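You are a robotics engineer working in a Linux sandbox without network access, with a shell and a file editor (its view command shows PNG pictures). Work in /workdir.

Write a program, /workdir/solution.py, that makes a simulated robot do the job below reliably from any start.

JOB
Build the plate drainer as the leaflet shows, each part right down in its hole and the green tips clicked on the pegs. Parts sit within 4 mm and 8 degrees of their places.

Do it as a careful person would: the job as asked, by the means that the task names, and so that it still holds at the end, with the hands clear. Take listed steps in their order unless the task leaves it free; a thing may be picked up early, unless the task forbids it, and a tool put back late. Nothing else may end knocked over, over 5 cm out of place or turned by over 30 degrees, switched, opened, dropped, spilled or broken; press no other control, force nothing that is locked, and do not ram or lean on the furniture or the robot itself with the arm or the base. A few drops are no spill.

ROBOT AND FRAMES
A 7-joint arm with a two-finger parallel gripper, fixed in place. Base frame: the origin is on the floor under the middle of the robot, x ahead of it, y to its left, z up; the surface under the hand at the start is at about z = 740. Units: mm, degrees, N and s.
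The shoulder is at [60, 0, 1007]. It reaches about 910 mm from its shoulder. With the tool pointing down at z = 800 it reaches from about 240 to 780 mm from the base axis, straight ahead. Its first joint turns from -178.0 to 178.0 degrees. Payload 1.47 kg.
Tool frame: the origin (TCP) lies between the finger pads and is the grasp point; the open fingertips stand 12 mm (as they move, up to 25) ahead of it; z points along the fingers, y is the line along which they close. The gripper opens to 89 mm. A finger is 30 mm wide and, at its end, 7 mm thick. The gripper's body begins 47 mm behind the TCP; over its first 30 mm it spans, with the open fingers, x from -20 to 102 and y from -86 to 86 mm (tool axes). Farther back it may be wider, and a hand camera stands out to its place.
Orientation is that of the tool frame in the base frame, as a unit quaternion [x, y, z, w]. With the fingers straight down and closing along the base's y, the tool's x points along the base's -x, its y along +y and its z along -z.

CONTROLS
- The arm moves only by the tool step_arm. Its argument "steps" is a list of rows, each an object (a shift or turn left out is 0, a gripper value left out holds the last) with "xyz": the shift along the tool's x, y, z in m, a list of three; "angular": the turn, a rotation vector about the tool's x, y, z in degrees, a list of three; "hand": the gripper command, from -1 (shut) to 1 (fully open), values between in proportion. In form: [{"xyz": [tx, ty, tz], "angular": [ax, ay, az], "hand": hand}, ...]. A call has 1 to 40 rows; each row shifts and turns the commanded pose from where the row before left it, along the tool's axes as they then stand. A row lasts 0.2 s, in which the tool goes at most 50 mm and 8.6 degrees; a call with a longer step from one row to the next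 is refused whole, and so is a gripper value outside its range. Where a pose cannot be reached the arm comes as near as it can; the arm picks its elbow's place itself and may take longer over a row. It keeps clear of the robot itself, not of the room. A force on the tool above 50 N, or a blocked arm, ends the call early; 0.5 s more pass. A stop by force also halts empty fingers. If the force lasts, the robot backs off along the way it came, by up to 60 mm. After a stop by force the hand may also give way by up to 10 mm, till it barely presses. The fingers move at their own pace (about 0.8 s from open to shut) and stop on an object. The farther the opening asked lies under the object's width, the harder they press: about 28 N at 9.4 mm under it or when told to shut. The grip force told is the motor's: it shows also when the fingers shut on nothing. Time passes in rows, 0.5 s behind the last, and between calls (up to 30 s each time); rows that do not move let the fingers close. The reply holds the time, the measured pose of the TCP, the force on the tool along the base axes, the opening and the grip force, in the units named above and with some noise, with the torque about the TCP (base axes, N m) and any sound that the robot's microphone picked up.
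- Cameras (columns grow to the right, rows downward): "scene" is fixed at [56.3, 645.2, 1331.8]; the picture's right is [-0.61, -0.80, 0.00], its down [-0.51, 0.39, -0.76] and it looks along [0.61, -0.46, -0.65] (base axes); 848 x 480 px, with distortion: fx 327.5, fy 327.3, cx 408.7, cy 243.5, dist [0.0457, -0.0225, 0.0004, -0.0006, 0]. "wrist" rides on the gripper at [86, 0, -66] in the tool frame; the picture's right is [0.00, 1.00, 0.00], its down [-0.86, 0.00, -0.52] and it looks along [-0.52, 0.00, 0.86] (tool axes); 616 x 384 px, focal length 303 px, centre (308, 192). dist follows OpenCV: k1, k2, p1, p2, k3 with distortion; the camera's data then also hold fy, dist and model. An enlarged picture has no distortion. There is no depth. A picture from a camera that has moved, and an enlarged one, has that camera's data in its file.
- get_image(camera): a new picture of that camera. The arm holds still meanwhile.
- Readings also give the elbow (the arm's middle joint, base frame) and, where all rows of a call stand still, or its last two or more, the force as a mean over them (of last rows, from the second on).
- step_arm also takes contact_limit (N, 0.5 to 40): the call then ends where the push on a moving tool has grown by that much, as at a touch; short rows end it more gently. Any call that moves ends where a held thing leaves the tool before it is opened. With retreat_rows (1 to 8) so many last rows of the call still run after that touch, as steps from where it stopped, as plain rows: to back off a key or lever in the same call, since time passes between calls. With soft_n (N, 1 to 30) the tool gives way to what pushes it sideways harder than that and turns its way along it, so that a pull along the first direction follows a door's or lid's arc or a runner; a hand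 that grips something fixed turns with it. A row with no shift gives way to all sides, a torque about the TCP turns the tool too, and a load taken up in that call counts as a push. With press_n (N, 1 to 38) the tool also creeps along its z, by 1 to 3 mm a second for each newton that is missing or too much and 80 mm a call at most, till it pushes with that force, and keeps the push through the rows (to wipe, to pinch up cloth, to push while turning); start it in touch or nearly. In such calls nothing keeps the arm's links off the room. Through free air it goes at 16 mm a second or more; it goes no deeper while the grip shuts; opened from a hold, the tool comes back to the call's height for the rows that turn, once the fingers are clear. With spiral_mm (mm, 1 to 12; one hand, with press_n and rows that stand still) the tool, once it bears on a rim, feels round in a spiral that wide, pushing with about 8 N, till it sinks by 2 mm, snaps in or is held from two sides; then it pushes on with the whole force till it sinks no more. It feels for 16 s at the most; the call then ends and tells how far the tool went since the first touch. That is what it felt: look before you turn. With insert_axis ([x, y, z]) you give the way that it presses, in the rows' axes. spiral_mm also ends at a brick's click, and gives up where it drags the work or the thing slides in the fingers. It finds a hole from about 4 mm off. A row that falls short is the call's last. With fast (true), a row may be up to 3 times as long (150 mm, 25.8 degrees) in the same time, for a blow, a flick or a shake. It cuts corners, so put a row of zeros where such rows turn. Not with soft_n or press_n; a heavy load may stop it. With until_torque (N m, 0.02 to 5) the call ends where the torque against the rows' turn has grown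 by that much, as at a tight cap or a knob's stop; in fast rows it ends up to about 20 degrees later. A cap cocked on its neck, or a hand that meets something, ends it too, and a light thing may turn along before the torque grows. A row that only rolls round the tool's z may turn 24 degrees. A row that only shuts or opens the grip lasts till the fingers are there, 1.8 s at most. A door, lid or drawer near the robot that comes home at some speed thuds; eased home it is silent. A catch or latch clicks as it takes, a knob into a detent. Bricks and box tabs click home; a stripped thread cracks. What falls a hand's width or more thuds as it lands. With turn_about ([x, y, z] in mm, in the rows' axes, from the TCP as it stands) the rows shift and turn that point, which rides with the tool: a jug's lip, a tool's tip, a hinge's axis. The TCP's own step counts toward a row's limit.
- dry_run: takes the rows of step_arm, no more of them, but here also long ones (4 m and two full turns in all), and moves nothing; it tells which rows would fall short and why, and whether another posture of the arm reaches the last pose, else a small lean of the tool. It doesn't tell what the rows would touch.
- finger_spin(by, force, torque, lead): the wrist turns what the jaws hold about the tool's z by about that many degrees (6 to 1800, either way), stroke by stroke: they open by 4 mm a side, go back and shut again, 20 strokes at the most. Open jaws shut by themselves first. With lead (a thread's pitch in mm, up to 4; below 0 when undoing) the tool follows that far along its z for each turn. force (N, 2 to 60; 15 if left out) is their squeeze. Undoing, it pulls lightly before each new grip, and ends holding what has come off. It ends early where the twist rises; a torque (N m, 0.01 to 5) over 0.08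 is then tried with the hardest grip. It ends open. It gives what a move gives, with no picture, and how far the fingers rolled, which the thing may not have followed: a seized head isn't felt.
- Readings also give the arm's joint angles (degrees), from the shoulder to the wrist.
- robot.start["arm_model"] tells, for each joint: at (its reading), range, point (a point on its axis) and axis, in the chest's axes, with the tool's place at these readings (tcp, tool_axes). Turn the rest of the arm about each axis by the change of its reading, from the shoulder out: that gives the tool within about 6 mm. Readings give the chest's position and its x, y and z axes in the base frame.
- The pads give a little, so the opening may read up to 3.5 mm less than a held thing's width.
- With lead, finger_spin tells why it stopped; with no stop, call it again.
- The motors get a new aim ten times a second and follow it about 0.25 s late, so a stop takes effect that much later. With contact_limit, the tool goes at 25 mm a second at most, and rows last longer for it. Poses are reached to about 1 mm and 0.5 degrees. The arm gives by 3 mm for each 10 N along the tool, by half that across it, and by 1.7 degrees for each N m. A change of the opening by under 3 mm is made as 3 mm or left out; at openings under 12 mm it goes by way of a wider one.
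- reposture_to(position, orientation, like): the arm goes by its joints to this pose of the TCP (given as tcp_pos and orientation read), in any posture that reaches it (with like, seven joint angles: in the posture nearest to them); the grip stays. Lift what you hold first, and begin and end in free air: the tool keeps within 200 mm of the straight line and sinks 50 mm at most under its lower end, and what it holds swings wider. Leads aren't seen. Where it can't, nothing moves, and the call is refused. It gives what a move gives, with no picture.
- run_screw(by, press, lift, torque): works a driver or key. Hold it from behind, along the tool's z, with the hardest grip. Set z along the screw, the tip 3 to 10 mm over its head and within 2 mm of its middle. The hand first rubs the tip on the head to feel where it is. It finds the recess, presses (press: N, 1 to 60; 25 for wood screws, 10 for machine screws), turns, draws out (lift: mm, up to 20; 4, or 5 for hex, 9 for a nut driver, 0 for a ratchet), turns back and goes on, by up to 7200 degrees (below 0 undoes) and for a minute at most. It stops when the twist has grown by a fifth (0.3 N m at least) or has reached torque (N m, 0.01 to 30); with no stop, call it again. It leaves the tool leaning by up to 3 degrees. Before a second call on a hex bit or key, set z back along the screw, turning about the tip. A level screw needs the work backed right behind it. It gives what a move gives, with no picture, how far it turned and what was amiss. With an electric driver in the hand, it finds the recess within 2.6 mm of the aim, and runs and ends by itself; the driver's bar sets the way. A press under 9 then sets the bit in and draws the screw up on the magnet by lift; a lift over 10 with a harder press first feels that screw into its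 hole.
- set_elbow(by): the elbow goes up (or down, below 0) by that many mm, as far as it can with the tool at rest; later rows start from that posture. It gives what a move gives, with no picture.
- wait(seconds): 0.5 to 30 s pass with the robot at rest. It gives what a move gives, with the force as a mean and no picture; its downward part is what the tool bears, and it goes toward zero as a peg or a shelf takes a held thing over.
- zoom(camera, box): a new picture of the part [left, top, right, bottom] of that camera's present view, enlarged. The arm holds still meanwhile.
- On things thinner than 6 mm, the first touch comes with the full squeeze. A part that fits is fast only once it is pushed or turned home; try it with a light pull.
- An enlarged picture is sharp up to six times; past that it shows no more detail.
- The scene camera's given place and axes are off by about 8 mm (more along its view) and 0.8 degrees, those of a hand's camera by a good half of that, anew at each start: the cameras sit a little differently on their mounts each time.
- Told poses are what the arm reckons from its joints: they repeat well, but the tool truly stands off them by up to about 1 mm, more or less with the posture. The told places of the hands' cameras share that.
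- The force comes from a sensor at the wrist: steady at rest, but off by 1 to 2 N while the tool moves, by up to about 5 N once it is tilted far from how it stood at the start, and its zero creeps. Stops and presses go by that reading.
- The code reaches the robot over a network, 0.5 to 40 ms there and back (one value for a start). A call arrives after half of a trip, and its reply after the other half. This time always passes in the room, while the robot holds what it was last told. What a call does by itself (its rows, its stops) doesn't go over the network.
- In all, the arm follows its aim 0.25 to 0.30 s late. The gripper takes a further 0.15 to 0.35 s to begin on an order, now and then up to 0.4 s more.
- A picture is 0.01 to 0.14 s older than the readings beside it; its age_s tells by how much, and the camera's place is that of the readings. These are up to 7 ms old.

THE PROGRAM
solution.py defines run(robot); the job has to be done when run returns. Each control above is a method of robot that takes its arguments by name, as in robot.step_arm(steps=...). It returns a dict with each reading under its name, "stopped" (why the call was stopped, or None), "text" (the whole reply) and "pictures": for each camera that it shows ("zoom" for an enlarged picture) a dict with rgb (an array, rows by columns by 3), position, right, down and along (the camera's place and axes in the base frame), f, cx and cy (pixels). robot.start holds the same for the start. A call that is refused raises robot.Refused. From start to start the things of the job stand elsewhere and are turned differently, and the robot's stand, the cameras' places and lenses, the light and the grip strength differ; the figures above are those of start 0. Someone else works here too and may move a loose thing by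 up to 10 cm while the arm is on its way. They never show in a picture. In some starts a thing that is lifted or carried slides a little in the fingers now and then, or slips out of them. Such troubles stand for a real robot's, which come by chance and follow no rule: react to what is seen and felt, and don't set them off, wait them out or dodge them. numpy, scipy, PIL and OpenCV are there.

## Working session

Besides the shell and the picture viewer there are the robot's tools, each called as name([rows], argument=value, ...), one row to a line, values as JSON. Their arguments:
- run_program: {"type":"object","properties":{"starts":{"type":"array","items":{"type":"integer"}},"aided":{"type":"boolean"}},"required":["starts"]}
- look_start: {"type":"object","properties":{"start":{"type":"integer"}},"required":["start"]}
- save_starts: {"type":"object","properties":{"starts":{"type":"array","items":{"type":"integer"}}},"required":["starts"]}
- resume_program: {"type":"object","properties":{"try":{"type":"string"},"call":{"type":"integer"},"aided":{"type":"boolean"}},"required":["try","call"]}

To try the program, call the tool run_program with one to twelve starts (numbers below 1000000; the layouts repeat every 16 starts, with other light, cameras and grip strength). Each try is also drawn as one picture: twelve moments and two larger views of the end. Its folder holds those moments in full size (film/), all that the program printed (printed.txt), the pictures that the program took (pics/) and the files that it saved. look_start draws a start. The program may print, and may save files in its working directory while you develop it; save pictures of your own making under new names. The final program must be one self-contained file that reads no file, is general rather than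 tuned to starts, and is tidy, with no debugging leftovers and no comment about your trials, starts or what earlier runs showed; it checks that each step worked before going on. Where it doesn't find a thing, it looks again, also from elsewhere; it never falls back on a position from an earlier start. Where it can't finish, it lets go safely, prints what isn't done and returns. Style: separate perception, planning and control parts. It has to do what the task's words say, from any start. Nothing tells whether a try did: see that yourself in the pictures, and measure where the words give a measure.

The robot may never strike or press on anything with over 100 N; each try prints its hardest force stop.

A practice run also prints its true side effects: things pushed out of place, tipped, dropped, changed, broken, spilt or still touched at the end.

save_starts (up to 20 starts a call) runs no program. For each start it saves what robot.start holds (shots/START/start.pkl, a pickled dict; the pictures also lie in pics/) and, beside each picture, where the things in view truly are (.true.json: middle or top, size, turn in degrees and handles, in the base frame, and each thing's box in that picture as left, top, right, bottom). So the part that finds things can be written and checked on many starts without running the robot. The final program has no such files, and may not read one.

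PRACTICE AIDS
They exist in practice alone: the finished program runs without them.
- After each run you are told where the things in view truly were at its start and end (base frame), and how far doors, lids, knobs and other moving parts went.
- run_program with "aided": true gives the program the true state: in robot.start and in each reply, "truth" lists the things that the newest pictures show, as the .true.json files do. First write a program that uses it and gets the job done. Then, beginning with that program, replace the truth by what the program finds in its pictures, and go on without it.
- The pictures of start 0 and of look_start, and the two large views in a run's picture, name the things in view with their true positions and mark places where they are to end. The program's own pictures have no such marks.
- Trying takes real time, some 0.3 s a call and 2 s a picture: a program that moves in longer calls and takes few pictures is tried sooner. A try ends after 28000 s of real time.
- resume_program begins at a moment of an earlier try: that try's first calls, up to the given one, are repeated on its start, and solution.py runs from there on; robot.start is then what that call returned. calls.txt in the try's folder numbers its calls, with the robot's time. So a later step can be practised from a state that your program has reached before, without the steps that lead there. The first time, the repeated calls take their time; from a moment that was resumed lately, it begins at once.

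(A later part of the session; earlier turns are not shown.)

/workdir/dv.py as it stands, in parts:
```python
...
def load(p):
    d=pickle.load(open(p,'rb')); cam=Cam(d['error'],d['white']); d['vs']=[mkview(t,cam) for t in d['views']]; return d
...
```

```bash
cd /workdir; ls runs | tail -15; cat src/70_build.py
```

```text
027_start6
028_start1
028_start3
028_start4
028_start7
029_start49
029_start50
029_start51
029_start52
029_start53
029_start54
029_start55
029_start56
029_start57
029_start62
class Builder(Surveyor):
    """Fetches the parts and puts them in their seats."""

    def __init__(self, robot):
        super().__init__(robot)
        self.to_do, self.failed_picks = leaflet_steps(), []

    def mouth_of(self, seat):
        """The frame of a seat's mouth, upright."""
        host = seat.host.part.pose if seat.host else self.room.board
        return shift(place(host, seat.mouth)) @ turn(Z, heading(self.room.board[:3, 0]))

    def home_of(self, seat):
        return self.mouth_of(seat) @ shift(-seat.depth * Z)

    # ---- taking and leaving

    def choose(self, seat):
        """A loose part for the seat, and how to take it: a stray, as it may be in the way; else the nearest,
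        unless another is much easier."""
        if self.missing(seat.kind):
            self.hunt(seat.kind, origin(self.arm.aim))
        loose = [part for part in self.room.parts if part.kind is seat.kind and part.seat is None]
        loose.sort(key=lambda part: (not part.stray, not part.upright, length(part.middle - origin(self.room.board))))
        best = None, Plan()
        for part in loose:
            if not (part.upright or part.seen_closely or self.inspect(part) > GOOD_FIT):
                raise Lost(part)
            plan = Planner(self.room, part, self.failed_picks).plan(self.home_of(seat), seat.depth + LOOK_GAP)
            best = (part, plan) if plan.cost < best[1].cost else best
            if plan.cost < (LAST_RESORT if part.stray else EASY):
                break
        if best[0] is None:
            raise Lost(loose[0]) if loose else Trouble(f"no {seat.kind.name} could be found")
        return best

    def close_in(self, tool, part, grasp):
        """Brings the open fingers round a part; False if they meet something on the way."""
        arm = self.arm
        if not arm.move(tool @ shift(-40 * Z), contact_limit=TOUCH):
            return False
        if grasp.width > 12 or part.upright:
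            return arm.move(tool, 10.0, contact_limit=TOUCH)
        # A thin part that lies is only gripped well with the fingertips right down on its support, or well past it.
        arm.tare()
        if not arm.move(shift(3 * Z) @ tool, 10.0, contact_limit=TOUCH):
            return False
        arm.press(2.0, 7.0)
        return True

    def take(self, part, plan):
        """Picks a part up; False if the hand can't get there, or a last look shows that it has no room."""
        arm, grasp = self.arm, plan.grasp
        in_part = inverse(part.pose) @ plan.tool
        self.straighten(40)
        arm.grip(grasp.opening)
        self.failed_picks.append(plan.tool)
        if not self.try_travel(plan.tool @ shift(-STAND_OFF * Z)):
            return False
        self.confirm(part)
        tool = part.pose @ in_part
        way_in = shift(2 * Z) @ tool @ shift(np.outer((0, -20, -40), Z))
        if self.room.hand_clearance(way_in, grasp.opening, part).min() < 0:
            return False
        if not (self.close_in(tool, part, grasp) and abs(arm.grip(0.0) - grasp.width + 1) < 3):
            arm.grip(grasp.opening)
            arm.move(tool @ shift(-STAND_OFF * Z))
            raise Lost(part)
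        self.failed_picks.pop()
        # The fingers draw the part to their middle; across them it stays where it was.
        self.in_tool = shift(origin(inverse(arm.pose) @ tool) * (1, 0, 1)) @ inverse(in_part)
        self.held, self.grasp = part, grasp
        self.carry(shift(self.room.way_out(arm.aim, grasp.width, part, self.in_tool)) @ arm.aim, 10.0)
        return True

    def let_go(self):
        arm = self.arm
        self.held.pose, self.held.seen_closely, self.held = self.held_pose, False, None
        arm.grip(self.grasp.opening)
        arm.move(arm.aim @ shift(-STAND_OFF * Z), 20.0)

    def best_spin(self, pose, lift):
        """The turn of the held part about its own axis that suits that pose best, or None if none does."""
        grasp = Grasp(inverse(self.in_tool), self.grasp.width, self.grasp.opening)
        plan = Planner(self.room, self.held).hold(pose, grasp, lift, least=-3.0)
        return inverse(pose) @ plan.tool @ self.in_tool if np.isfinite(plan.cost) else None

    def note_touch(self, depth):
        """The held part rests on something, and so not that deep in it, as was thought."""
        self.in_tool = inverse(self.arm.pose) @ shift(depth * Z) @ self.held_pose

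    def put_down(self, pose):
        spin = self.best_spin(pose, 40.0)
        pose = pose if spin is None else pose @ spin
        self.travel(shift(LOOK_GAP * Z) @ pose @ inverse(self.in_tool))
        self.arm.tare()
        self.look_in_hand([self.camera.look_at(self.held_points(), 10.0)])
        self.carry(shift(6 * Z) @ pose @ inverse(self.in_tool), contact_limit=TOUCH)
        self.arm.press(2.5, 20.0)
        self.check_hold()
        if self.held.kind.round:
            self.note_touch(pose[2, 3] - self.held_pose[2, 3])
        self.let_go()

    def set_aside(self):
        """Lowers the held part on a free spot as it hangs, and returns it."""
        part = self.held
        for pose in Planner(self.room, part).asides(self.held_pose):
            if self.best_spin(pose, 40.0) is not None:
                self.put_down(pose)
                return part
        raise Trouble(f"there is no room to put the {part.kind.name} down")

    # ---- seating

    def held_points(self):
        return place(self.held_pose, self.held.kind.balls[:, :3])

    def look_in_hand(self, views, doubt=1.0):
        """Finds how the held part lies in the fingers."""
        tool, pose = self.arm.pose, self.held_pose
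        rod, across = pose[:3, :3] @ self.grasp.rod, tool[:3, 1]
        pads = pose_from([rod, across, np.cross(rod, across)], place(pose, self.grasp.point))
        squeeze = max(0.0, 1 - (self.arm.opening + 0.5) / self.grasp.width) if self.held.kind is TIP else 0.0
        fit = fit_in_hand(self.held.kind, views, pose, pads, doubt, squeeze)
        if fit.quality < GOOD_FIT + 0.05:
            fit = fit_in_hand(self.held.kind, views + [self.camera.look()], pose, pads, doubt, squeeze)
        self.in_tool = inverse(tool) @ fit.pose
        return fit

    def fit_seated(self, seat, views, rise):
        """Fits the part in a seat, which may stand proud by up to rise."""
        home = self.home_of(seat)
        pivot = shift(origin(seat.host.part.pose) - origin(home)) @ home if seat.host else home
        return fit_in_seat(seat.kind, views, home, pivot, None if seat.kind is TIP else self.mouth_of(seat)[2, 3], rise)

    def fit_bearer(self, seat, views):
        """Fits what a seat is on: the board or another part."""
        if seat.host:
            return self.fit_seated(seat.host, views, PROUD if len(views) > 1 else 0)
        return refine(BOARD, views, self.room.board, (2, 2, 0.7, 0.01, 0.01, 0.1), self.mouth_of(seat))

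    def look_at_mouth(self, seat, views):
        fit = self.fit_bearer(seat, views)
        if fit.quality < CLEAR_FIT and self.track_board([self.camera.look()]):
            fit = self.fit_bearer(seat, views)
        if fit.quality < POOR_FIT:
            return self.mouth_of(seat)
        if seat.host:
            seat.host.part.pose = fit.pose
        return shift(place(fit.pose, seat.mouth)) @ turn(Z, heading(fit.pose[:3, 0]))

    def look_from_beside(self, tool, seat):
        """Where the camera would look at a part's mouth too flatly to tell its distance: a picture of it
        from a little to one side."""
        mouth = origin(self.mouth_of(seat))
        if seat.host and angle_between(origin(tool @ CAMERA_IN_TOOL) - mouth, Z) > 55:
            for beside in shift(15 * Z) @ tool @ shift(np.outer((40, -40), Y)):
                if self.room.clearance(beside[None], self.grasp.width, self.held, self.in_tool)[0] > 8:
                    if self.try_travel(beside):
                        return [self.camera.look_at(mouth[None], 35.0)]
        return []

    def line_up(self, seat, mouth, doubt):
        """Holds the part over the mouth and looks at both, anew if the part has slid far in the fingers.
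        Returns the mouth's frame and the part's turn in it."""
        kind = self.held.kind
        for _ in range(3):
            spin = self.best_spin(self.home_of(seat), seat.depth + LOOK_GAP)
            if spin is None:
                raise Lost(self.set_aside())
            tool = mouth @ shift(LOOK_GAP * Z) @ spin @ inverse(self.in_tool)
            side_views = self.look_from_beside(tool, seat)
            if not self.try_travel(tool):
                raise Lost(self.set_aside())
            expected = self.held_pose
            ends = np.vstack([place(mouth, kind.feet), place(expected, kind.feet)])
            views = [self.camera.look_at(np.vstack([ends, self.held_points()]), 14.0)]
            if kind is PEG:
                views.append(self.camera.look_at(ends, 14.0))
            self.look_in_hand(views, doubt)
            slid = inverse(expected) @ self.held_pose
            if length(origin(slid)) < 8 and length(turn_of(slid)) < 4:
                break
        return self.look_at_mouth(seat, views + side_views), spin

    def sunk(self, mouth):
        """How far the held part is in the mouth."""
        return -place(inverse(mouth) @ self.held_pose, self.held.kind.feet)[:, 2].min()

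    def push_home(self, seat, mouth, snaps):
        """Pushes a part that has entered its seat; tells whether it is felt, or a tip heard, to be right down."""
        arm = self.arm

        def is_home():
            return arm.snaps > snaps if seat.kind is TIP else self.sunk(mouth) > seat.depth - PROUD

        if seat.depth - self.sunk(mouth) > 40:
            arm.move(shift((self.sunk(mouth) - seat.depth + 5) * Z) @ arm.aim, 10.0, contact_limit=TOUCH)
        for force in CLICK_PUSHES if seat.kind is TIP else PUSHES:
            arm.press(force, seat.depth - self.sunk(mouth) + 3)
            if is_home():
                break
        arm.ease()
        return is_home()

    def check_peg(self, seat, mouth):
        """A peg that has fallen may have been put in the wrong way up; a light push on the tip tells."""
        if seat.host.part.stray and self.sunk(mouth) > seat.depth - PROUD:
            self.carry(shift((seat.depth + LOOK_GAP) * Z) @ self.arm.pose, 10.0)
            self.set_aside()
            raise UpsideDown(f"{seat.host.name} stands on its head")

    def look_from_high(self, seat):
        """A part that has been picked up lying may have swung in the fingers: finds out, well above its seat."""
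        spin = self.best_spin(self.home_of(seat), seat.depth + LOOK_GAP)
        if spin is not None and self.try_travel(self.mouth_of(seat) @ shift(100 * Z) @ spin @ inverse(self.in_tool)):
            self.look_in_hand([self.camera.look_at(self.held_points(), 25.0)])

    def insert(self, seat):
        """Brings the held part over its seat and feels its way in; tells whether it was felt to be right down."""
        arm, mouth, doubt, snaps = self.arm, self.mouth_of(seat), 1.0, self.arm.snaps
        for asides in PECKS:
            mouth, spin = self.line_up(seat, mouth, doubt)
            arm.tare()
            for aside in asides:
                for height in (10, 5, 2.5):
                    self.carry(mouth @ shift((*aside, height)) @ spin @ inverse(self.in_tool))
                arm.press(FIRM_FEEL if seat.kind is TIP else FEEL, 8.0)
                self.check_hold()
                if seat.kind is TIP and arm.snaps == snaps:
                    self.check_peg(seat, mouth)
                if self.sunk(mouth) > 3.5 or arm.snaps > snaps:
                    home = self.push_home(seat, mouth, snaps)
                    # A tip that sticks on its peg would draw the peg out if it were lifted again.
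                    least = 0.0 if seat.kind is TIP else 0.55 * seat.depth
                    if arm.snaps > snaps or least < self.sunk(mouth) < seat.depth + 8:
                        return home
                if seat.host is None and self.sunk(mouth) < 6:
                    self.note_touch(self.sunk(mouth))
                    doubt = 0.3
                self.carry(shift((10 + max(0.0, self.sunk(mouth))) * Z) @ arm.pose)
        raise Lost(self.set_aside())

    def click_with_fingertips(self, seat):
        """Pushes on a tip that the grip alone did not click; tells whether it is down now."""
        arm, snaps, part = self.arm, self.arm.snaps, seat.part
        on_top = Grasp(shift((TIP.height + 12) * Z) @ DOWN @ shift(-fingertip(0.0) * Z), 0.0, 0.0)
        arm.grip(0.0)
        self.travel(Planner(self.room, part).hold(self.home_of(seat) @ shift(8 * Z), on_top).tool)
        arm.tare()
        arm.press(FEEL, 30.0)
        for force in FINGERTIP_PUSHES:
            arm.press(force, 5.0)
            top = place(arm.pose, fingertip(0.0) * Z)[2] - place(self.home_of(seat), TIP.height * Z)[2]
            if arm.snaps > snaps or top < 0:
                break
        arm.ease()
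        arm.move(shift(STAND_OFF * Z) @ arm.aim, 20.0)
        return arm.snaps > snaps or abs(top) < PROUD

    def rise_in_seat(self, seat, views, felt_home):
        """How far the pictures show a part to stand proud of its seat; inf if they don't show it there.
        If it was felt to be down, it has the benefit of the doubt."""
        down, free = (self.fit_seated(seat, views, rise) for rise in (0, 20))
        fit = down if down.quality + 0.03 * felt_home > free.quality else free
        if fit.quality < FAIR_FIT:
            return np.inf
        seat.part.pose = fit.pose
        return fit.pose[2, 3] - self.home_of(seat)[2, 3]

    def check_seat(self, seat, felt_home):
        """Looks whether a part is down in its seat, or a tip on its peg: from here, and if in doubt from
        two more sides."""
        part = seat.part
        allowed = seat.depth + 3 if part.kind is TIP else PROUD * (1 + felt_home)
        rise = self.rise_in_seat(seat, [self.camera.look_at(part.balls()[:, :3], 15.0)], felt_home)
        if rise > allowed:
            views = self.look_from_round(part.middle, 200 + part.kind.size, 2, part.kind.size + 15)
            rise = self.rise_in_seat(seat, views, felt_home)
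        if rise == np.inf:
            raise Lost(part)
        return rise <= allowed

    def try_seat(self, seat):
        """One go at a seat; tells whether it is filled now."""
        part, plan = self.choose(seat)
        if not self.take(part, plan):
            return False
        if plan.stopover is not None:
            self.put_down(plan.stopover)
            return False
        try:
            if not part.upright:
                self.look_from_high(seat)
            felt_home = self.insert(seat)
            self.let_go()
        except Lost:
            # If it has slipped out right over its seat, it may have dropped in.
            if length((part.middle - origin(self.home_of(seat)))[:2]) > 8:
                raise
            felt_home = False
            self.arm.move(self.arm.aim @ shift(-STAND_OFF * Z), 20.0)
        part.seat, seat.part = seat, part
        if seat.kind is not TIP:
            return self.check_seat(seat, felt_home)
        for _ in range(3):
            self.check_seat(seat, felt_home)
            if felt_home or self.click_with_fingertips(seat):
                return True
        raise Trouble(f"{seat.name} does not click")

    def turn_over(self, seat):
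        """Takes a peg out and puts it in the other way up."""
        peg, seat.part = seat.part, None
        peg.pose, peg.seat, peg.seen_closely = peg.pose @ PEG.inverted, None, True
        self.fill(seat)

    def fill(self, seat):
        self.failed_picks = []
        for _ in range(10):
            lost = None
            try:
                if self.try_seat(seat):
                    return
            except Lost as trouble:
                lost = trouble.part
            except UpsideDown:
                self.turn_over(seat.host)
            if seat.part:
                seat.part.seat, seat.part = None, None
            if lost:
                self.relocate(lost)
        raise Trouble(f"{seat.name} could not be put in")

    def build(self):
        self.survey()
        while self.to_do:
            self.fill(self.to_do[0])
            del self.to_do[0]

    def withdraw(self):
        """Sets down what is still held, if need be right where the hand is, and lifts the hand clear."""
        if self.held:
            with suppress(Trouble):
                self.set_aside()
        if self.held:
            self.arm.move(shift((self.room.table_level - self.arm.aim[2, 3]) * Z) @ self.arm.aim, contact_limit=TOUCH)
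            self.let_go()
        self.arm.move(shift(100 * Z) @ self.arm.aim)


def run(robot):
    builder = Builder(robot)
    try:
        builder.build()
        print("The plate drainer is built.")
    except (Trouble, robot.Refused) as trouble:
        print(f"Stopped: {trouble}. Not done: {', '.join(seat.name for seat in builder.to_do)}.")
    builder.withdraw()
```

```bash
cd /workdir; ls runs/029_start54 | head -150; cat lg.sh; cat lf.sh
```

```text
calls.txt
film
film.png
log.txt
o001_peg1_pick.pkl
o001_peg1_pick0.jpg
o002_peg1_seat.pkl
o002_peg1_seat0.jpg
o002_peg1_seat1.jpg
o003_peg1_check.pkl
o003_peg1_check0.jpg
o004_peg2_pick.pkl
o004_peg2_pick0.jpg
o005_peg2_seat.pkl
o005_peg2_seat0.jpg
o005_peg2_seat1.jpg
o006_peg2_check.pkl
o006_peg2_check0.jpg
o007_peg3_pick.pkl
o007_peg3_pick0.jpg
o008_peg3_seat.pkl
o008_peg3_seat0.jpg
o008_peg3_seat1.jpg
o009_peg3_check.pkl
o009_peg3_check0.jpg
o010_peg4_pick.pkl
o010_peg4_pick0.jpg
o011_peg4_seat.pkl
o011_peg4_seat0.jpg
o011_peg4_seat1.jpg
o012_peg4_check.pkl
o012_peg4_check0.jpg
o013_tip1_pick.pkl
o013_tip1_pick0.jpg
o014_tip1_seat.pkl
o014_tip1_seat0.jpg
o015_tip1_check.pkl
o015_tip1_check0.jpg
o016_tip2_pick.pkl
o016_tip2_pick0.jpg
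o017_tip2_seat.pkl
o017_tip2_seat0.jpg
o018_tip2_check.pkl
o018_tip2_check0.jpg
o019_tip3_pick.pkl
o019_tip3_pick0.jpg
o020_tip3_seat.pkl
o020_tip3_seat0.jpg
o021_tip3_check.pkl
o021_tip3_check0.jpg
o022_tip4_pick.pkl
o022_tip4_pick0.jpg
o023_tip4_seat.pkl
o023_tip4_seat0.jpg
o024_tip4_check.pkl
o024_tip4_check0.jpg
o025_hoop1_pick.pkl
o025_hoop1_pick0.jpg
o026_hoop1_seat.pkl
o026_hoop1_seat0.jpg
o027_hoop1_check.pkl
o027_hoop1_check0.jpg
o028_hoop2_pick.pkl
o028_hoop2_pick0.jpg
o029_hoop2_seat.pkl
o029_hoop2_seat0.jpg
o030_hoop2_check.pkl
o030_hoop2_check0.jpg
o031_hoop3_pick.pkl
o031_hoop3_pick0.jpg
o032_hoop3_seat.pkl
o032_hoop3_seat0.jpg
o033_hoop3_check.pkl
o033_hoop3_check0.jpg
o034_hoop4_pick.pkl
o034_hoop4_pick0.jpg
o035_hoop4_seat.pkl
o035_hoop4_seat0.jpg
o036_hoop4_check.pkl
o036_hoop4_check0.jpg
o037_hoop5_pick.pkl
o037_hoop5_pick0.jpg
o038_hoop5_seat.pkl
o038_hoop5_seat0.jpg
o039_hoop5_check.pkl
o039_hoop5_check0.jpg
o040_hoop6_pick.pkl
o040_hoop6_pick0.jpg
o041_hoop6_seat.pkl
o041_hoop6_seat0.jpg
o042_hoop6_check.pkl
o042_hoop6_check0.jpg
o043_hoop7_pick.pkl
o043_hoop7_pick0.jpg
o044_hoop7_seat.pkl
o044_hoop7_seat0.jpg
o045_hoop7_check.pkl
o045_hoop7_check0.jpg
o046_pot_pick.pkl
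o046_pot_pick0.jpg
o047_pot_seat.pkl
o047_pot_seat0.jpg
o048_pot_check.pkl
o048_pot_check0.jpg
o049_insert_inspect.pkl
o049_insert_inspect0.jpg
o049_insert_inspect1.jpg
o050_insert_hunt.pkl
o050_insert_hunt0.jpg
o050_insert_hunt1.jpg
o050_insert_hunt2.jpg
o051_insert_inspect.pkl
o051_insert_inspect0.jpg
o051_insert_inspect1.jpg
o052_insert_pick.pkl
o052_insert_pick0.jpg
o053_insert_inspect.pkl
o053_insert_inspect0.jpg
o053_insert_inspect1.jpg
o054_insert_pick.pkl
o054_insert_pick0.jpg
o055_insert_hand.pkl
o055_insert_hand0.jpg
o056_insert_hand.pkl
o056_insert_hand0.jpg
o057_insert_seat.pkl
o057_insert_seat0.jpg
o058_insert_check.pkl
o058_insert_check0.jpg
o059_insert_check.pkl
o059_insert_check0.jpg
o059_insert_check1.jpg
o060_insert_hunt.pkl
o060_insert_hunt0.jpg
o060_insert_hunt1.jpg
o060_insert_hunt2.jpg
o061_insert_hunt.pkl
o061_insert_hunt0.jpg
o061_insert_hunt1.jpg
o061_insert_hunt2.jpg
o062_insert_hunt.pkl
o062_insert_hunt0.jpg
o062_insert_hunt1.jpg
o062_insert_hunt2.jpg
o063_insert_hunt.pkl
o063_insert_hunt0.jpg
o063_insert_hunt1.jpg
o063_insert_hunt2.jpg
o064_insert_hunt.pkl
o064_insert_hunt0.jpg
#!/bin/bash
# lg.sh run from to  : compact log
sed -n "/== $2/,/== ${3:-zzz}/p" runs/$1/log.txt | grep -v "^   ! \(check_hold\|follow_route\|travel\|fill\)\|^  File\|^    [a-z~^]*[(.:~^]\|^  relocate" | sed 's/np.float64//g; s/  */ /g; s/the commanded pose is now the measured one//' | cut -c1-${W:-210}
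#!/bin/bash
# lf.sh run : only the seats with incidents
python3 - "$@" <<'P'
import sys,re
t=open(f'runs/{sys.argv[1]}/log.txt').read()
for b in t.split('\n== ')[1:]:
    name=b.split(' t ')[0].replace(' ','')
    if (len(sys.argv)>2 and name in sys.argv[2:]) or (len(sys.argv)==2 and re.search('DROP|relocate|FAILED|left the|BOARD',b)):
        L=[l for l in b.split('\n') if not re.match(r'   ! (check_hold|follow_route|travel|fill)|  reposture|  relocate|  hunt',l) and 'snap' not in l and 'thud' not in l]
        if len(sys.argv)==2: L=[l for l in L if not re.match(r'  (press|check q|inhand|mouth|confirm|inspect|plan)|    flat',l)]
        L=[re.sub(' +',' ',l.replace(", ''",'').replace('the commanded pose','').replace('the force on the tool changed by as much as was asked','contact'))[:int(__import__('os').environ.get('W',130))] for l in L]
        n=int(__import__('os').environ.get('N',14)); print('==','\n'.join(L[:n])+('\n ...(%d) '%len(L)+L[-1] if len(L)>n else ''))
P
```

```bash
cd /workdir; W=200 ./lg.sh 029_start54 'pot' | head -70; python3 - <<'P'
from PIL import Image
fs=['o048_pot_check0','o054_insert_pick0','o056_insert_hand0','o057_insert_seat0','o058_insert_check0','o059_insert_check0']
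ims=[Image.open(f'runs/029_start54/{f}.jpg') for f in fs]
print([i.size for i in ims])
W,H=560,420
s=Image.new('RGB',(W*3,H*2))
for k,i in enumerate(ims):
    i=i.copy(); i.thumbnail((W,H)); s.paste(i,((k%3)*W,(k//3)*H))
s.save('tmp/v.png')
P
```

```text
== pot t 542.4 # 365
 plan 0.0 lean 1 twist 100 grasp 0 stop None cpu 0.2
 confirm q 0.91 moved [ 1.64 0.66 -0.04] tilt 0.4
 inhand q 0.85 foot [-0.07 -1.15 0.5 ] rot [ 0.64 -0.17 0. ] w 56.7
 mouth q 0.40 [ 0.26 -0.35 0.42] tilt 0.0
 press 4 #379 from [[-0.1, -0.2, 2.6]] to [[-0.0, 0.2, -9.8]] F [0.2, 0.6, -1.1] dt 2.1
 press 8 #380 from [[-0.0, 0.2, -9.8]] to [[1.1, -0.1, -18.2]] F [-0.7, -1.0, 6.8] dt 2.4
 check q 0.86 off [-0.13 -0.04 0.14] tilt 0.3
 check q 0.89 off [ 0.2 -0.23 0.64] tilt 0.2
== insert t 575.5 # 386
 inspect 0.54 [ 251. -281. -19.] [ 0.99 0.1 -0.13] 
 hunt insert [ 192. -287. -11.]
 strays 3 [(0.78, 250, -281, -19, 99, ''), (0.07, 200, -228, 69, 48, 'X')]
 inspect 0.66 [ 251. -281. -20.] [ 0.98 0.12 -0.15] 
 -> insert [ 251. -281. -20.] 99 missing 0 
 plan 11.9 lean 30 twist 23 grasp 32 stop [ 28. -239. -10.] cpu 11.2
 confirm q 0.72 moved [-0.69 -2.65 -0.2 ] tilt 98.3
 inhand q 0.79 foot [-0.88 -0.18 -0.58] rot [-0.01 -0.49 0.05] w 6.8
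 press 2.5 #416 from [[68.5, -65.7, 4.2]] to [[68.6, -65.4, -3.9]] F [-0.1, 0.1, 1.4] dt 3.3
 inspect 0.71 [ 28. -239. -10.] [ 0.01 -0.99 -0.15] 
 plan 5.1 lean 23 twist -73 grasp 10 stop None cpu 0.9
 confirm q 0.67 moved [-0.91 -0.44 0.2 ] tilt 97.6
 inhand q 0.50 foot [ 0.58 -0.15 0.19] rot [ 0.1 -0.76 0.37] w 15.7
 inhand q 0.51 foot [ 0.17 0.25 -0.34] rot [ 0.01 -0. 0.04] w 15.7
 mouth q 0.22 [0. 0. 0.] tilt 3.6
 press 4 #440 from [[0.3, -0.3, 2.4]] to [[0.6, -0.2, -9.7]] F [-0.6, 0.9, -0.4] dt 2.2
 press 8 #442 from [[0.2, -0.1, -84.1]] to [[0.5, 0.5, -91.2]] F [-0.4, 0.8, 6.7] dt 2.1
 check q 0.00 off [ 0. -0. 0.] tilt 0.0
 check q 0.00 off [ 0. -0. 0.] tilt 0.0
 check q 0.01 off [ 1.37 -0.52 -0.01] tilt 1.2
 check q 0.01 off [ 1.3 -0.41 3.52] tilt 1.1
 hunt insert [ -40. -115. -14.]
 strays 3 [(0.07, -51, -148, 52, 21, 'X')]
 strays 3 [(0.16, 97, 39, 67, 40, 'X'), (0.16, 96, -149, 70, 51, 'X'), (0.11, -45, -127, 54, 23, 'X')]
 strays 3 []
 strays 3 []
 strays 3 []
 strays 3 []
 SHORT [2. 3. 2.] [-0. 0. 0.] [51.6, 44.3, 24.4, 60.8, 8.0, 59.3, 124.0]
 reposture [33.5, -11.3, 34.2] -> [71.0, -9.4, 0.9]
 strays 3 []
 strays 3 []
 -> low hoop [-39. -5. 19.] 0 missing 1 
 hunt insert [ 17. 369. 219.]
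 strays 3 [(0.19, 29, 85, 114, 82, 'X')]
 strays 3 []
 strays 3 []
 strays 3 []
 strays 3 [(0.17, 100, -141, 67, 49, 'X')]
 strays 3 []
 strays 3 []
 strays 3 []
Stopped: no insert could be found. Not done: insert.
[(1232, 768), (1232, 768), (1232, 768), (1232, 768), (1232, 768), (1232, 768)]
```

View /workdir/tmp/v.png

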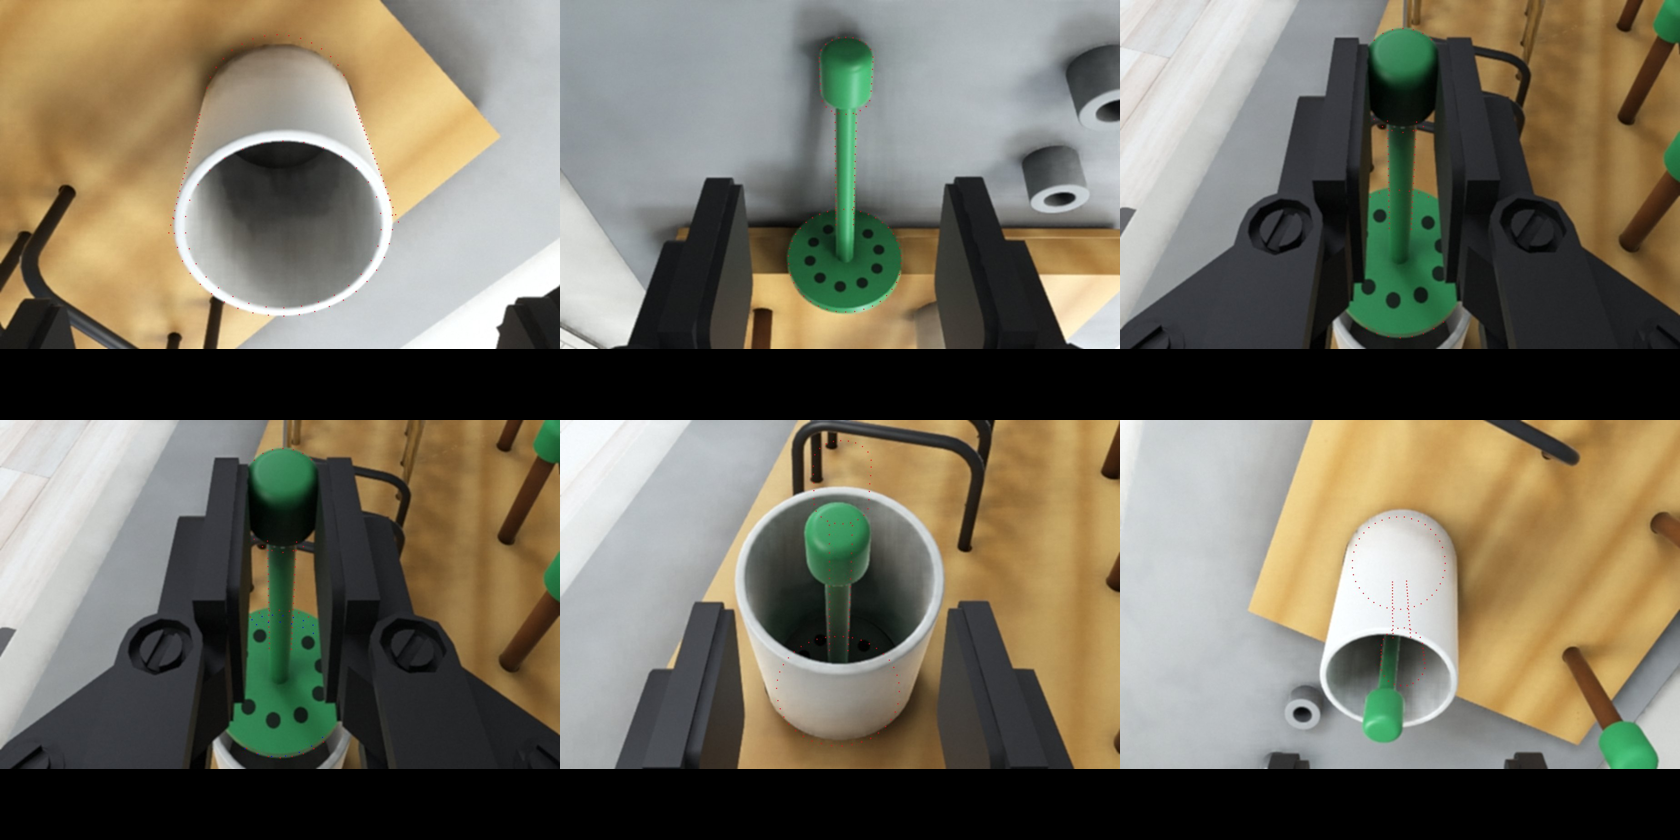

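```bash
cd /workdir; sed -n 436,450p runs/029_start54/calls.txt | cut -c1-220; python3 - <<'P'
import pickle,numpy as np
np.set_printoptions(precision=1,suppress=True,linewidth=200)
t=pickle.load(open('runs/029_start54/trace.pkl','rb'))
print(type(t),len(t))
for r in t[434:450]: print(r if not isinstance(r,dict) else {k:(np.round(v,2) if not isinstance(v,str) and v is not None else v) for k,v in r.items()})
P
cat src/20_kit.py
```

```text
436 680.1 s get_image
437 681.8 s step_arm
438 682.6 s step_arm
439 683.3 s step_arm
440 685.5 s step_arm
441 689.0 s step_arm
442 691.1 s step_arm
443 693.1 s step_arm
444 695.0 s step_arm
445 697.0 s step_arm
446 698.9 s step_arm
447 700.3 s step_arm
448 701.6 s step_arm
449 701.6 s zoom
450 704.8 s step_arm
<class 'list'> 416
# =============================================================================
# The kit and the hand: sizes and shapes
# =============================================================================

TABLE_GUESS = 740.0
BOARD_HALF = np.array([105.0, 170.0])
BOARD_THICKNESS = 26.0
# The part of the table round the board in which the hand may work; walls stand beyond.
WORK_LOW, WORK_HIGH = np.array([-260.0, -720.0]), np.array([500.0, 720.0])
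MAT_HALF = np.array([165.0, 440.0])
MAT_THICKNESS = 10.0
HOLE_DEPTH, RECESS_RADIUS = 18.5, 29.3
HOOP_HALF, WIRE = 40.0, 6.0
HOLDER_HEIGHT = 16.0
RACK_PITCH, RACK_HALF = 33.0, np.array([57.0, 116.0])
LEAFLET_HALF, LEAFLET_HEIGHT, LEAFLET_SLOPE = 210.0, 297.0, 60.0

# Seats in the board's frame: origin amid its top, x toward the peg row, y away from the recess.
PEG_SEATS = [(68.0, y) for y in (-120.0, -40.0, 40.0, 120.0)]
HOOP_SEATS = [(-40.0, 145.0 - 30.0 * i) for i in range(7)]
POT_SEAT = (-40.0, -115.0)
HOOP_HOLES = [(x + side * HOOP_HALF, y) for x, y in HOOP_SEATS for side in (-1, 1)]
HOLES = np.array([(x, y, 0.0) for x, y in HOOP_HOLES + PEG_SEATS])

DOWN = turn(X, 180.0)
CAMERA_IN_TOOL = pose_from([(0, 1, 0), (-0.856, 0, -0.517), (-0.517, 0, 0.856)], (86.5, 0, -66.7))
FIELD_OF_VIEW = np.array([0.95, 0.6])  # tangents, across and down the picture
WIDEST = 88.8
PAD_HALF = 15.0


def fingertip(opening):
    """How far the fingertips stand ahead of the TCP; the fingers swing on 55 mm links."""
    return np.sqrt(55.0 ** 2 - (opening / 2 - 8.2) ** 2) - 29.4


def finger_boxes(opening):
    """Pads first, then the bars and links behind them, as (low, high) corners in the tool frame."""
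    gap, tip = opening / 2, fingertip(opening)
    boxes = []
    for half, inner, outer, back, front in ((PAD_HALF, gap, gap + 7, 42, 0), (9, gap + 7, gap + 14.5, 40, 11),
                                            (15, gap, gap + 18, 58, 36), (15, gap, gap + 35, 66, 52),
                                            (12, 0, gap + 55, 105, 62)):
        boxes += [((-half, inner, tip - back), (half, outer, tip - front)),
                  ((-half, -outer, tip - back), (half, -inner, tip - front))]
    return np.array(boxes, float)


BODY_BOXES = np.array([((-27, -58, -100), (27, 58, -47)), ((-40, -58, -170), (40, 58, -100)),
                       ((66, -16, -90), (108, 16, -46)), ((30, -8, -145), (85, 8, -75)),
                       ((-68, -25, -160), (-35, 25, -90)), ((-50, -50, -290), (50, 50, -170))], float)


class Grasp:
    """A way to hold a part: the tool's pose in the part's frame, the width held and the opening
    with which the fingers come and go. The pads bear about a point on a rod of the part. To its
    cost comes that of a poor view when the part is to be seated."""

    def __init__(self, pose, width, opening, cost=0.0, point=NOWHERE, rod=Z, poor_view=0.0):
        self.pose, self.width, self.opening, self.cost = pose, width, opening, cost
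        self.point, self.rod, self.poor_view = point, rod, poor_view

    def narrowed(self):
        narrow = copy(self)
        narrow.opening, narrow.cost = self.width + 6, self.cost + 4
        return narrow


def end_grasps(level, width, opening, sideways=(0,), cost=0.0):
    """Hold something round along z from above, with the fingertips down to level."""
    return [Grasp(shift(level * Z) @ DOWN @ turn(Y, tilt) @ shift((aside, 0, -fingertip(width))), width, opening,
                  cost + abs(tilt) / 30 + abs(aside) / 10, (level + 10) * Z)
            for tilt, aside in lattice((0, -15, 15, -30, 30), sideways)]


def side_grasps(level, width, opening, depth, cost=0.0, tilts=(45, 60, 75, 90, 105, 120, 135, 150)):
    """Hold something round along z about level, the pads' leading corner depth past its axis.
    The tool is tilted from the z axis, with its camera to either side."""
    grasps = []
    for tilt, flip in lattice(tilts, (0, 180)):
        sin, cos = np.sin(np.radians(tilt)), np.cos(np.radians(tilt))
        # The axis crosses the pad from its leading side edge to its end, or to its other side edge.
        start = depth * cos / sin
        end = -np.copysign(min(depth * sin / max(abs(cos), 1e-6), 2 * PAD_HALF / sin - abs(start)), cos)
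        corner = np.array([-depth, 0, level - (start + end) / 2])
        pad_end = corner + np.copysign(PAD_HALF, cos) * np.array([cos, 0, -sin])
        pose = shift(pad_end) @ DOWN @ turn(Y, -tilt) @ turn(Z, flip) @ shift((0, 0, -fingertip(width)))
        grasps.append(Grasp(pose, width, opening, cost + tilt / 30, level * Z))
    return grasps


def hoop_grasps(height, wire):
    """By the bar, best rolled so that the camera sees both feet; else by a leg, best with the camera looking
    down along it. A flat hoop has to be taken with the very ends of the fingers."""
    grasps, bar, shallow = [], (height - wire / 2) * Z, wire / 2 - 0.8
    for roll, cost in ((10, 2.5), (20, 0.0), (32, 0.5), (45, 1.2), (60, 5.0), (90, 7.0), (120, 7.0), (150, 7.0)):
        for side, pitch in lattice((-1, 1), (-30, -15, 0, 15, 30) if roll < 50 else (-25, 0, 25)):
            pose = shift(bar) @ DOWN @ turn(X, side * roll) @ turn(Y, pitch) @ shift((9.0 - fingertip(wire)) * Z)
            grasps.append(Grasp(pose, wire, wire + 12, cost + abs(pitch) / 20, bar, X))
    rods = [(pose_from([Y, Z, X], bar), 0.0, shallow, 6.0)]
    for level, depth, cost in ((height - 30, shallow, 3.0), (height - 35, 8.0, 2.5), (16, 8.0, 5.0)):
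        rods += [(shift(side * HOOP_HALF * X) @ turn(Z, 90.0), level, depth, cost) for side in (-1, 1)]
    for rod, level, depth, cost in rods:
        for grasp in side_grasps(level, wire, wire + 14, depth, cost):
            pose, point = rod @ grasp.pose, place(rod, grasp.point)
            flat_sight = np.clip((angle_between(origin(pose @ CAMERA_IN_TOOL), Z) - 50) / 3, 0, 6)
            grasps.append(Grasp(pose, wire, grasp.opening, grasp.cost, point, axis_z(rod), flat_sight))
    return grasps


def balls_along(corners, radius):
    points = along(corners, radius * 1.5)[0]
    return np.column_stack([points, np.full(len(points), radius)])


def balls_round(radius, height, size):
    points = circle(radius - size, height, int(4 * radius / size))
    return np.column_stack([points, np.full(len(points), size)])


class Bore:
    """The hollow at one end of a part. At the inner radius it is darker than at the outer, by over the gloom."""

    def __init__(self, end, inner, outer, gloom):
        self.end, self.inner, self.outer, self.gloom = end, inner, outer, gloom


class Kind:
    """A kind of thing. A part's frame has z up and its origin under the part as it stands.

    Its outline is for seeing it and its balls for keeping clear of it. The marks are heights on
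    its axis at which it has its colour; its stances are the ways it can rest on a level top. Its
    shank holds points along a straight stretch of it, which runs along z. A part of wire also has
    a centre line and a finish. For tight places, each grasp is also there with a narrow opening.
    """

    def __init__(self, name, outline, height=0.0, balls=None, grasps=(), lying=None, colour=None, marks=(),
                 spins=np.arange(0, 360, 15), feet=((0, 0, 0),), shank=(), bore=None, wire=None, finish=None):
        self.name, self.outline, self.height, self.balls = name, outline, height, balls
        self.colour, self.marks, self.bore = colour, np.outer(marks, Z), bore
        self.spins, self.feet = turn(Z, spins), np.array(feet, float)
        self.round, self.shank = len(spins) > 2, np.reshape(shank, (-1, 3))
        self.rough, self.wire, self.finish = outline.thinned(90), wire, finish
        self.middle = np.array([0, 0, height / 2])
        self.size = length(outline.point - self.middle).max()
        self.standing, self.inverted = np.eye(4), shift(height * Z) @ DOWN
        self.lying = None if lying is None else lying @ shift(-self.middle)
        grasps = list(filter(self.fits_hand, grasps))
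        for grasp in grasps:
            grasp.poor_view += 0.0 if self.shows_feet(grasp) else 8.0
        self.grasps = sorted(grasps + [grasp.narrowed() for grasp in grasps], key=lambda grasp: grasp.cost)

    def shows_feet(self, grasp):
        local = place(inverse(grasp.pose @ CAMERA_IN_TOOL), self.feet)
        return (abs(local[:, :2]) < FIELD_OF_VIEW * local[:, 2:]).all()

    def fits_hand(self, grasp):
        centres = place(inverse(grasp.pose), self.balls[:, :3])
        return all((box_distance(centres, low, high) > self.balls[:, 3] + margin).all()
                   for boxes, margin in ((BODY_BOXES, 4.0), (finger_boxes(grasp.width), -0.8))
                   for low, high in boxes)


def make_peg(radius=5.0, height=115.0):
    outline = (Outline.rod([(0, 0, 3), (0, 0, height - 3)], radius, 3.0)
               + Outline.rim(radius - 0.3, height, Z, 24, 2.0) + Outline.rim(radius - 0.3, 0, -Z, 24, 2.0))
    grasps = end_grasps(height - 28, 2 * radius, 28.0)
    for level, cost in ((height - 25, 0.0), (height / 2, 3.0), (height - 9, 5.0)):
        grasps += side_grasps(level, 2 * radius, 28.0, radius - 1.0, cost)
    return Kind("peg", outline, height, balls_along([(0, 0, 1), (0, 0, height - 1)], radius), grasps,
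                shift((0, 0, radius)) @ turn(Y, 90.0), "brown", (35, 70, 105),
                shank=lattice([0], [0], span(15, height / 2, 5)))


def make_tip(radius=9.5, height=21.8, rounding=5.5):
    outline = (Outline.rod([(0, 0, 1), (0, 0, height - rounding)], radius, 1.5)
               + Outline.rim(radius, height, Z, 32, rounding) + Outline.rim(radius, 0, -Z, 32, 1.0))
    balls = np.vstack([[(0, 0, height - radius, radius)], balls_round(radius, 2.5, 2.5)])
    grasps = side_grasps(9.0, 2 * radius, 36.0, radius - 2.0)
    for level, cost in ((5.0, 0.0), (11.5, 3.0)):
        grasps += end_grasps(level, 2 * radius, 36.0, (0, -7, 7, -11, 11), cost)
    for level in (-5.0, 2.0, 16.0, 22.0):
        grasps += side_grasps(level, 2 * radius, 36.0, radius - 2.0, 4.0, tilts=[90])
    return Kind("tip", outline, height, balls, grasps, shift((0, 0, radius)) @ turn(Y, 90.0), "green", (6, 15),
                bore=Bore(0.0, 2.0, 7.5, 0.4))


def make_hoop(name, height, finish, radius=WIRE / 2, bend=16.5, taper=4.0):
    quarter = np.radians(np.linspace(0, 90, 7))
    corner = np.column_stack([HOOP_HALF - bend + bend * np.cos(quarter), 0 * quarter,
                              height - radius - bend + bend * np.sin(quarter)])
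    half = np.vstack([[(HOOP_HALF, 0, taper - 1)], corner])
    wire = np.vstack([half, half[::-1] * (-1, 1, 1)])
    outline, feet = Outline.rod(wire, radius, 3.0), [(-HOOP_HALF, 0, 0), (HOOP_HALF, 0, 0)]
    point = Outline.rim(radius, taper, -Z, 16, bend=(0, 21)) + Outline.rim(radius / 2, 0, -Z, 12, bend=(21, 90))
    for foot in feet:
        outline += point.moved(shift(foot))
    return Kind(name, outline, height, balls_along(wire, radius), hoop_grasps(height, 2 * radius),
                shift((0, 0, radius)) @ turn(X, 90.0), spins=(0, 180), feet=feet,
                shank=lattice([HOOP_HALF], [0], span(10, height - 28, 6)), wire=Outline.of(*along(wire, 4.0)),
                finish=finish)


def make_pot(radius=29.0, height=95.0, wall=3.0):
    outline = (Outline.rod([(0, 0, 3), (0, 0, height)], radius, 4.0) + Outline.rim(radius, 0, -Z, 40, 2.5)
               + Outline.rim(radius, height, Z, 40) + Outline.ring(radius - wall, height, Z, 32))
    balls = [balls_round(radius, level, 3.0) for level in (3.0, height - 3)]
    balls += [balls_round(radius, level, 5.0) for level in span(14, height - 14, 12)]
    grasps = (end_grasps(height - 32, 2 * radius, 82.0) + side_grasps(height - 25, 2 * radius, 82.0, 14.0)
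              + side_grasps(28.0, 2 * radius, 82.0, 14.0, cost=2.0))
    return Kind("pot", outline, height, np.vstack(balls), grasps, shift((0, 0, radius)) @ turn(Y, 90.0),
                bore=Bore(height, radius - wall - 5, radius - wall / 2, 0.15))


def make_insert(radius=24.5, height=118.0, stem=3.5, knob=8.0, neck=98.0, disc=3.0):
    outline = (Outline.rim(radius, 0, -Z, 40) + Outline.rim(radius, disc, Z, 40)
               + Outline.rod([(0, 0, 25), (0, 0, neck - 5)], stem, 4.0) + Outline.rim(knob, neck, -Z, 20, 2.0)
               + Outline.rod([(0, 0, neck + 2), (0, 0, height - 3)], knob, 3.0)
               + Outline.rim(knob, height, Z, 20, 3.0))
    balls = np.vstack([balls_round(radius, 3.0, 3.0), balls_along([(0, 0, 3), (0, 0, neck)], stem),
                       [(0, 0, neck + knob, knob), (0, 0, height - knob, knob)]])
    grasps = (end_grasps(neck + 2, 2 * knob, 40.0) + side_grasps(height - 10, 2 * knob, 40.0, knob - 2.0)
              + side_grasps(50.0, 2 * stem, 32.0, 9.0, cost=2.0))
    droop = np.degrees(np.arcsin((radius - knob) / (height - 5)))
    return Kind("insert", outline, height, balls, grasps,
                shift((0, 0, (radius + knob) / 2 - 0.3)) @ turn(Y, 90.0 + droop), "green", (2, height - 10),
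                shank=lattice([0], [0], span(20, neck - 10, 6)))


def make_board():
    outline = Outline.rectangle(-BOARD_HALF, BOARD_HALF, 12.0) + Outline.ring(RECESS_RADIUS, 0, Z, 24, POT_SEAT)
    for centres, radius in ((HOOP_HOLES, 3.6), (PEG_SEATS, 5.4)):
        for centre in centres:
            outline += Outline.ring(radius, 0, Z, 10, centre)
    return Kind("board", outline)


PEG, TIP, POT, INSERT = make_peg(), make_tip(), make_pot(), make_insert()
TALL_HOOP, LOW_HOOP = make_hoop("tall hoop", 108.0, "shiny"), make_hoop("low hoop", 76.0, "black")
KIT = {PEG: 4, INSERT: 1, POT: 1, TIP: 4, TALL_HOOP: 4, LOW_HOOP: 3}
HELD_UPRIGHT = (PEG, TALL_HOOP, LOW_HOOP)
BOARD = make_board()
MAT = Kind("mat", Outline.rectangle(-MAT_HALF, MAT_HALF, 20.0))
LEAFLET = Kind("leaflet", Outline.rectangle((-LEAFLET_HALF, 0), (LEAFLET_HALF, LEAFLET_HEIGHT), 15.0))


class Seat:
    """A place for a part. Its mouth lies on the board or on the part in the host seat, and the
    part goes in by depth."""

    def __init__(self, name, kind, mouth, depth=HOLE_DEPTH, host=None):
        self.name, self.kind, self.mouth, self.depth, self.host = name, kind, mouth, depth, host
        self.part = None


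def leaflet_steps():
    """The seats, in the leaflet's order."""
    pegs = [Seat(f"peg {i + 1}", PEG, (*spot, 0)) for i, spot in enumerate(PEG_SEATS[::-1])]
    tips = [Seat(f"tip {i + 1}", TIP, (0, 0, PEG.height), 12.5, peg) for i, peg in enumerate(pegs)]
    hoops = [Seat(f"hoop {i + 1}", TALL_HOOP if i < 4 else LOW_HOOP, (*spot, 0)) for i, spot in enumerate(HOOP_SEATS)]
    pot = Seat("pot", POT, (*POT_SEAT, 0))
    return pegs + tips + hoops + [pot, Seat("insert", INSERT, (0, 0, POT.height), 89.0, pot)]
```

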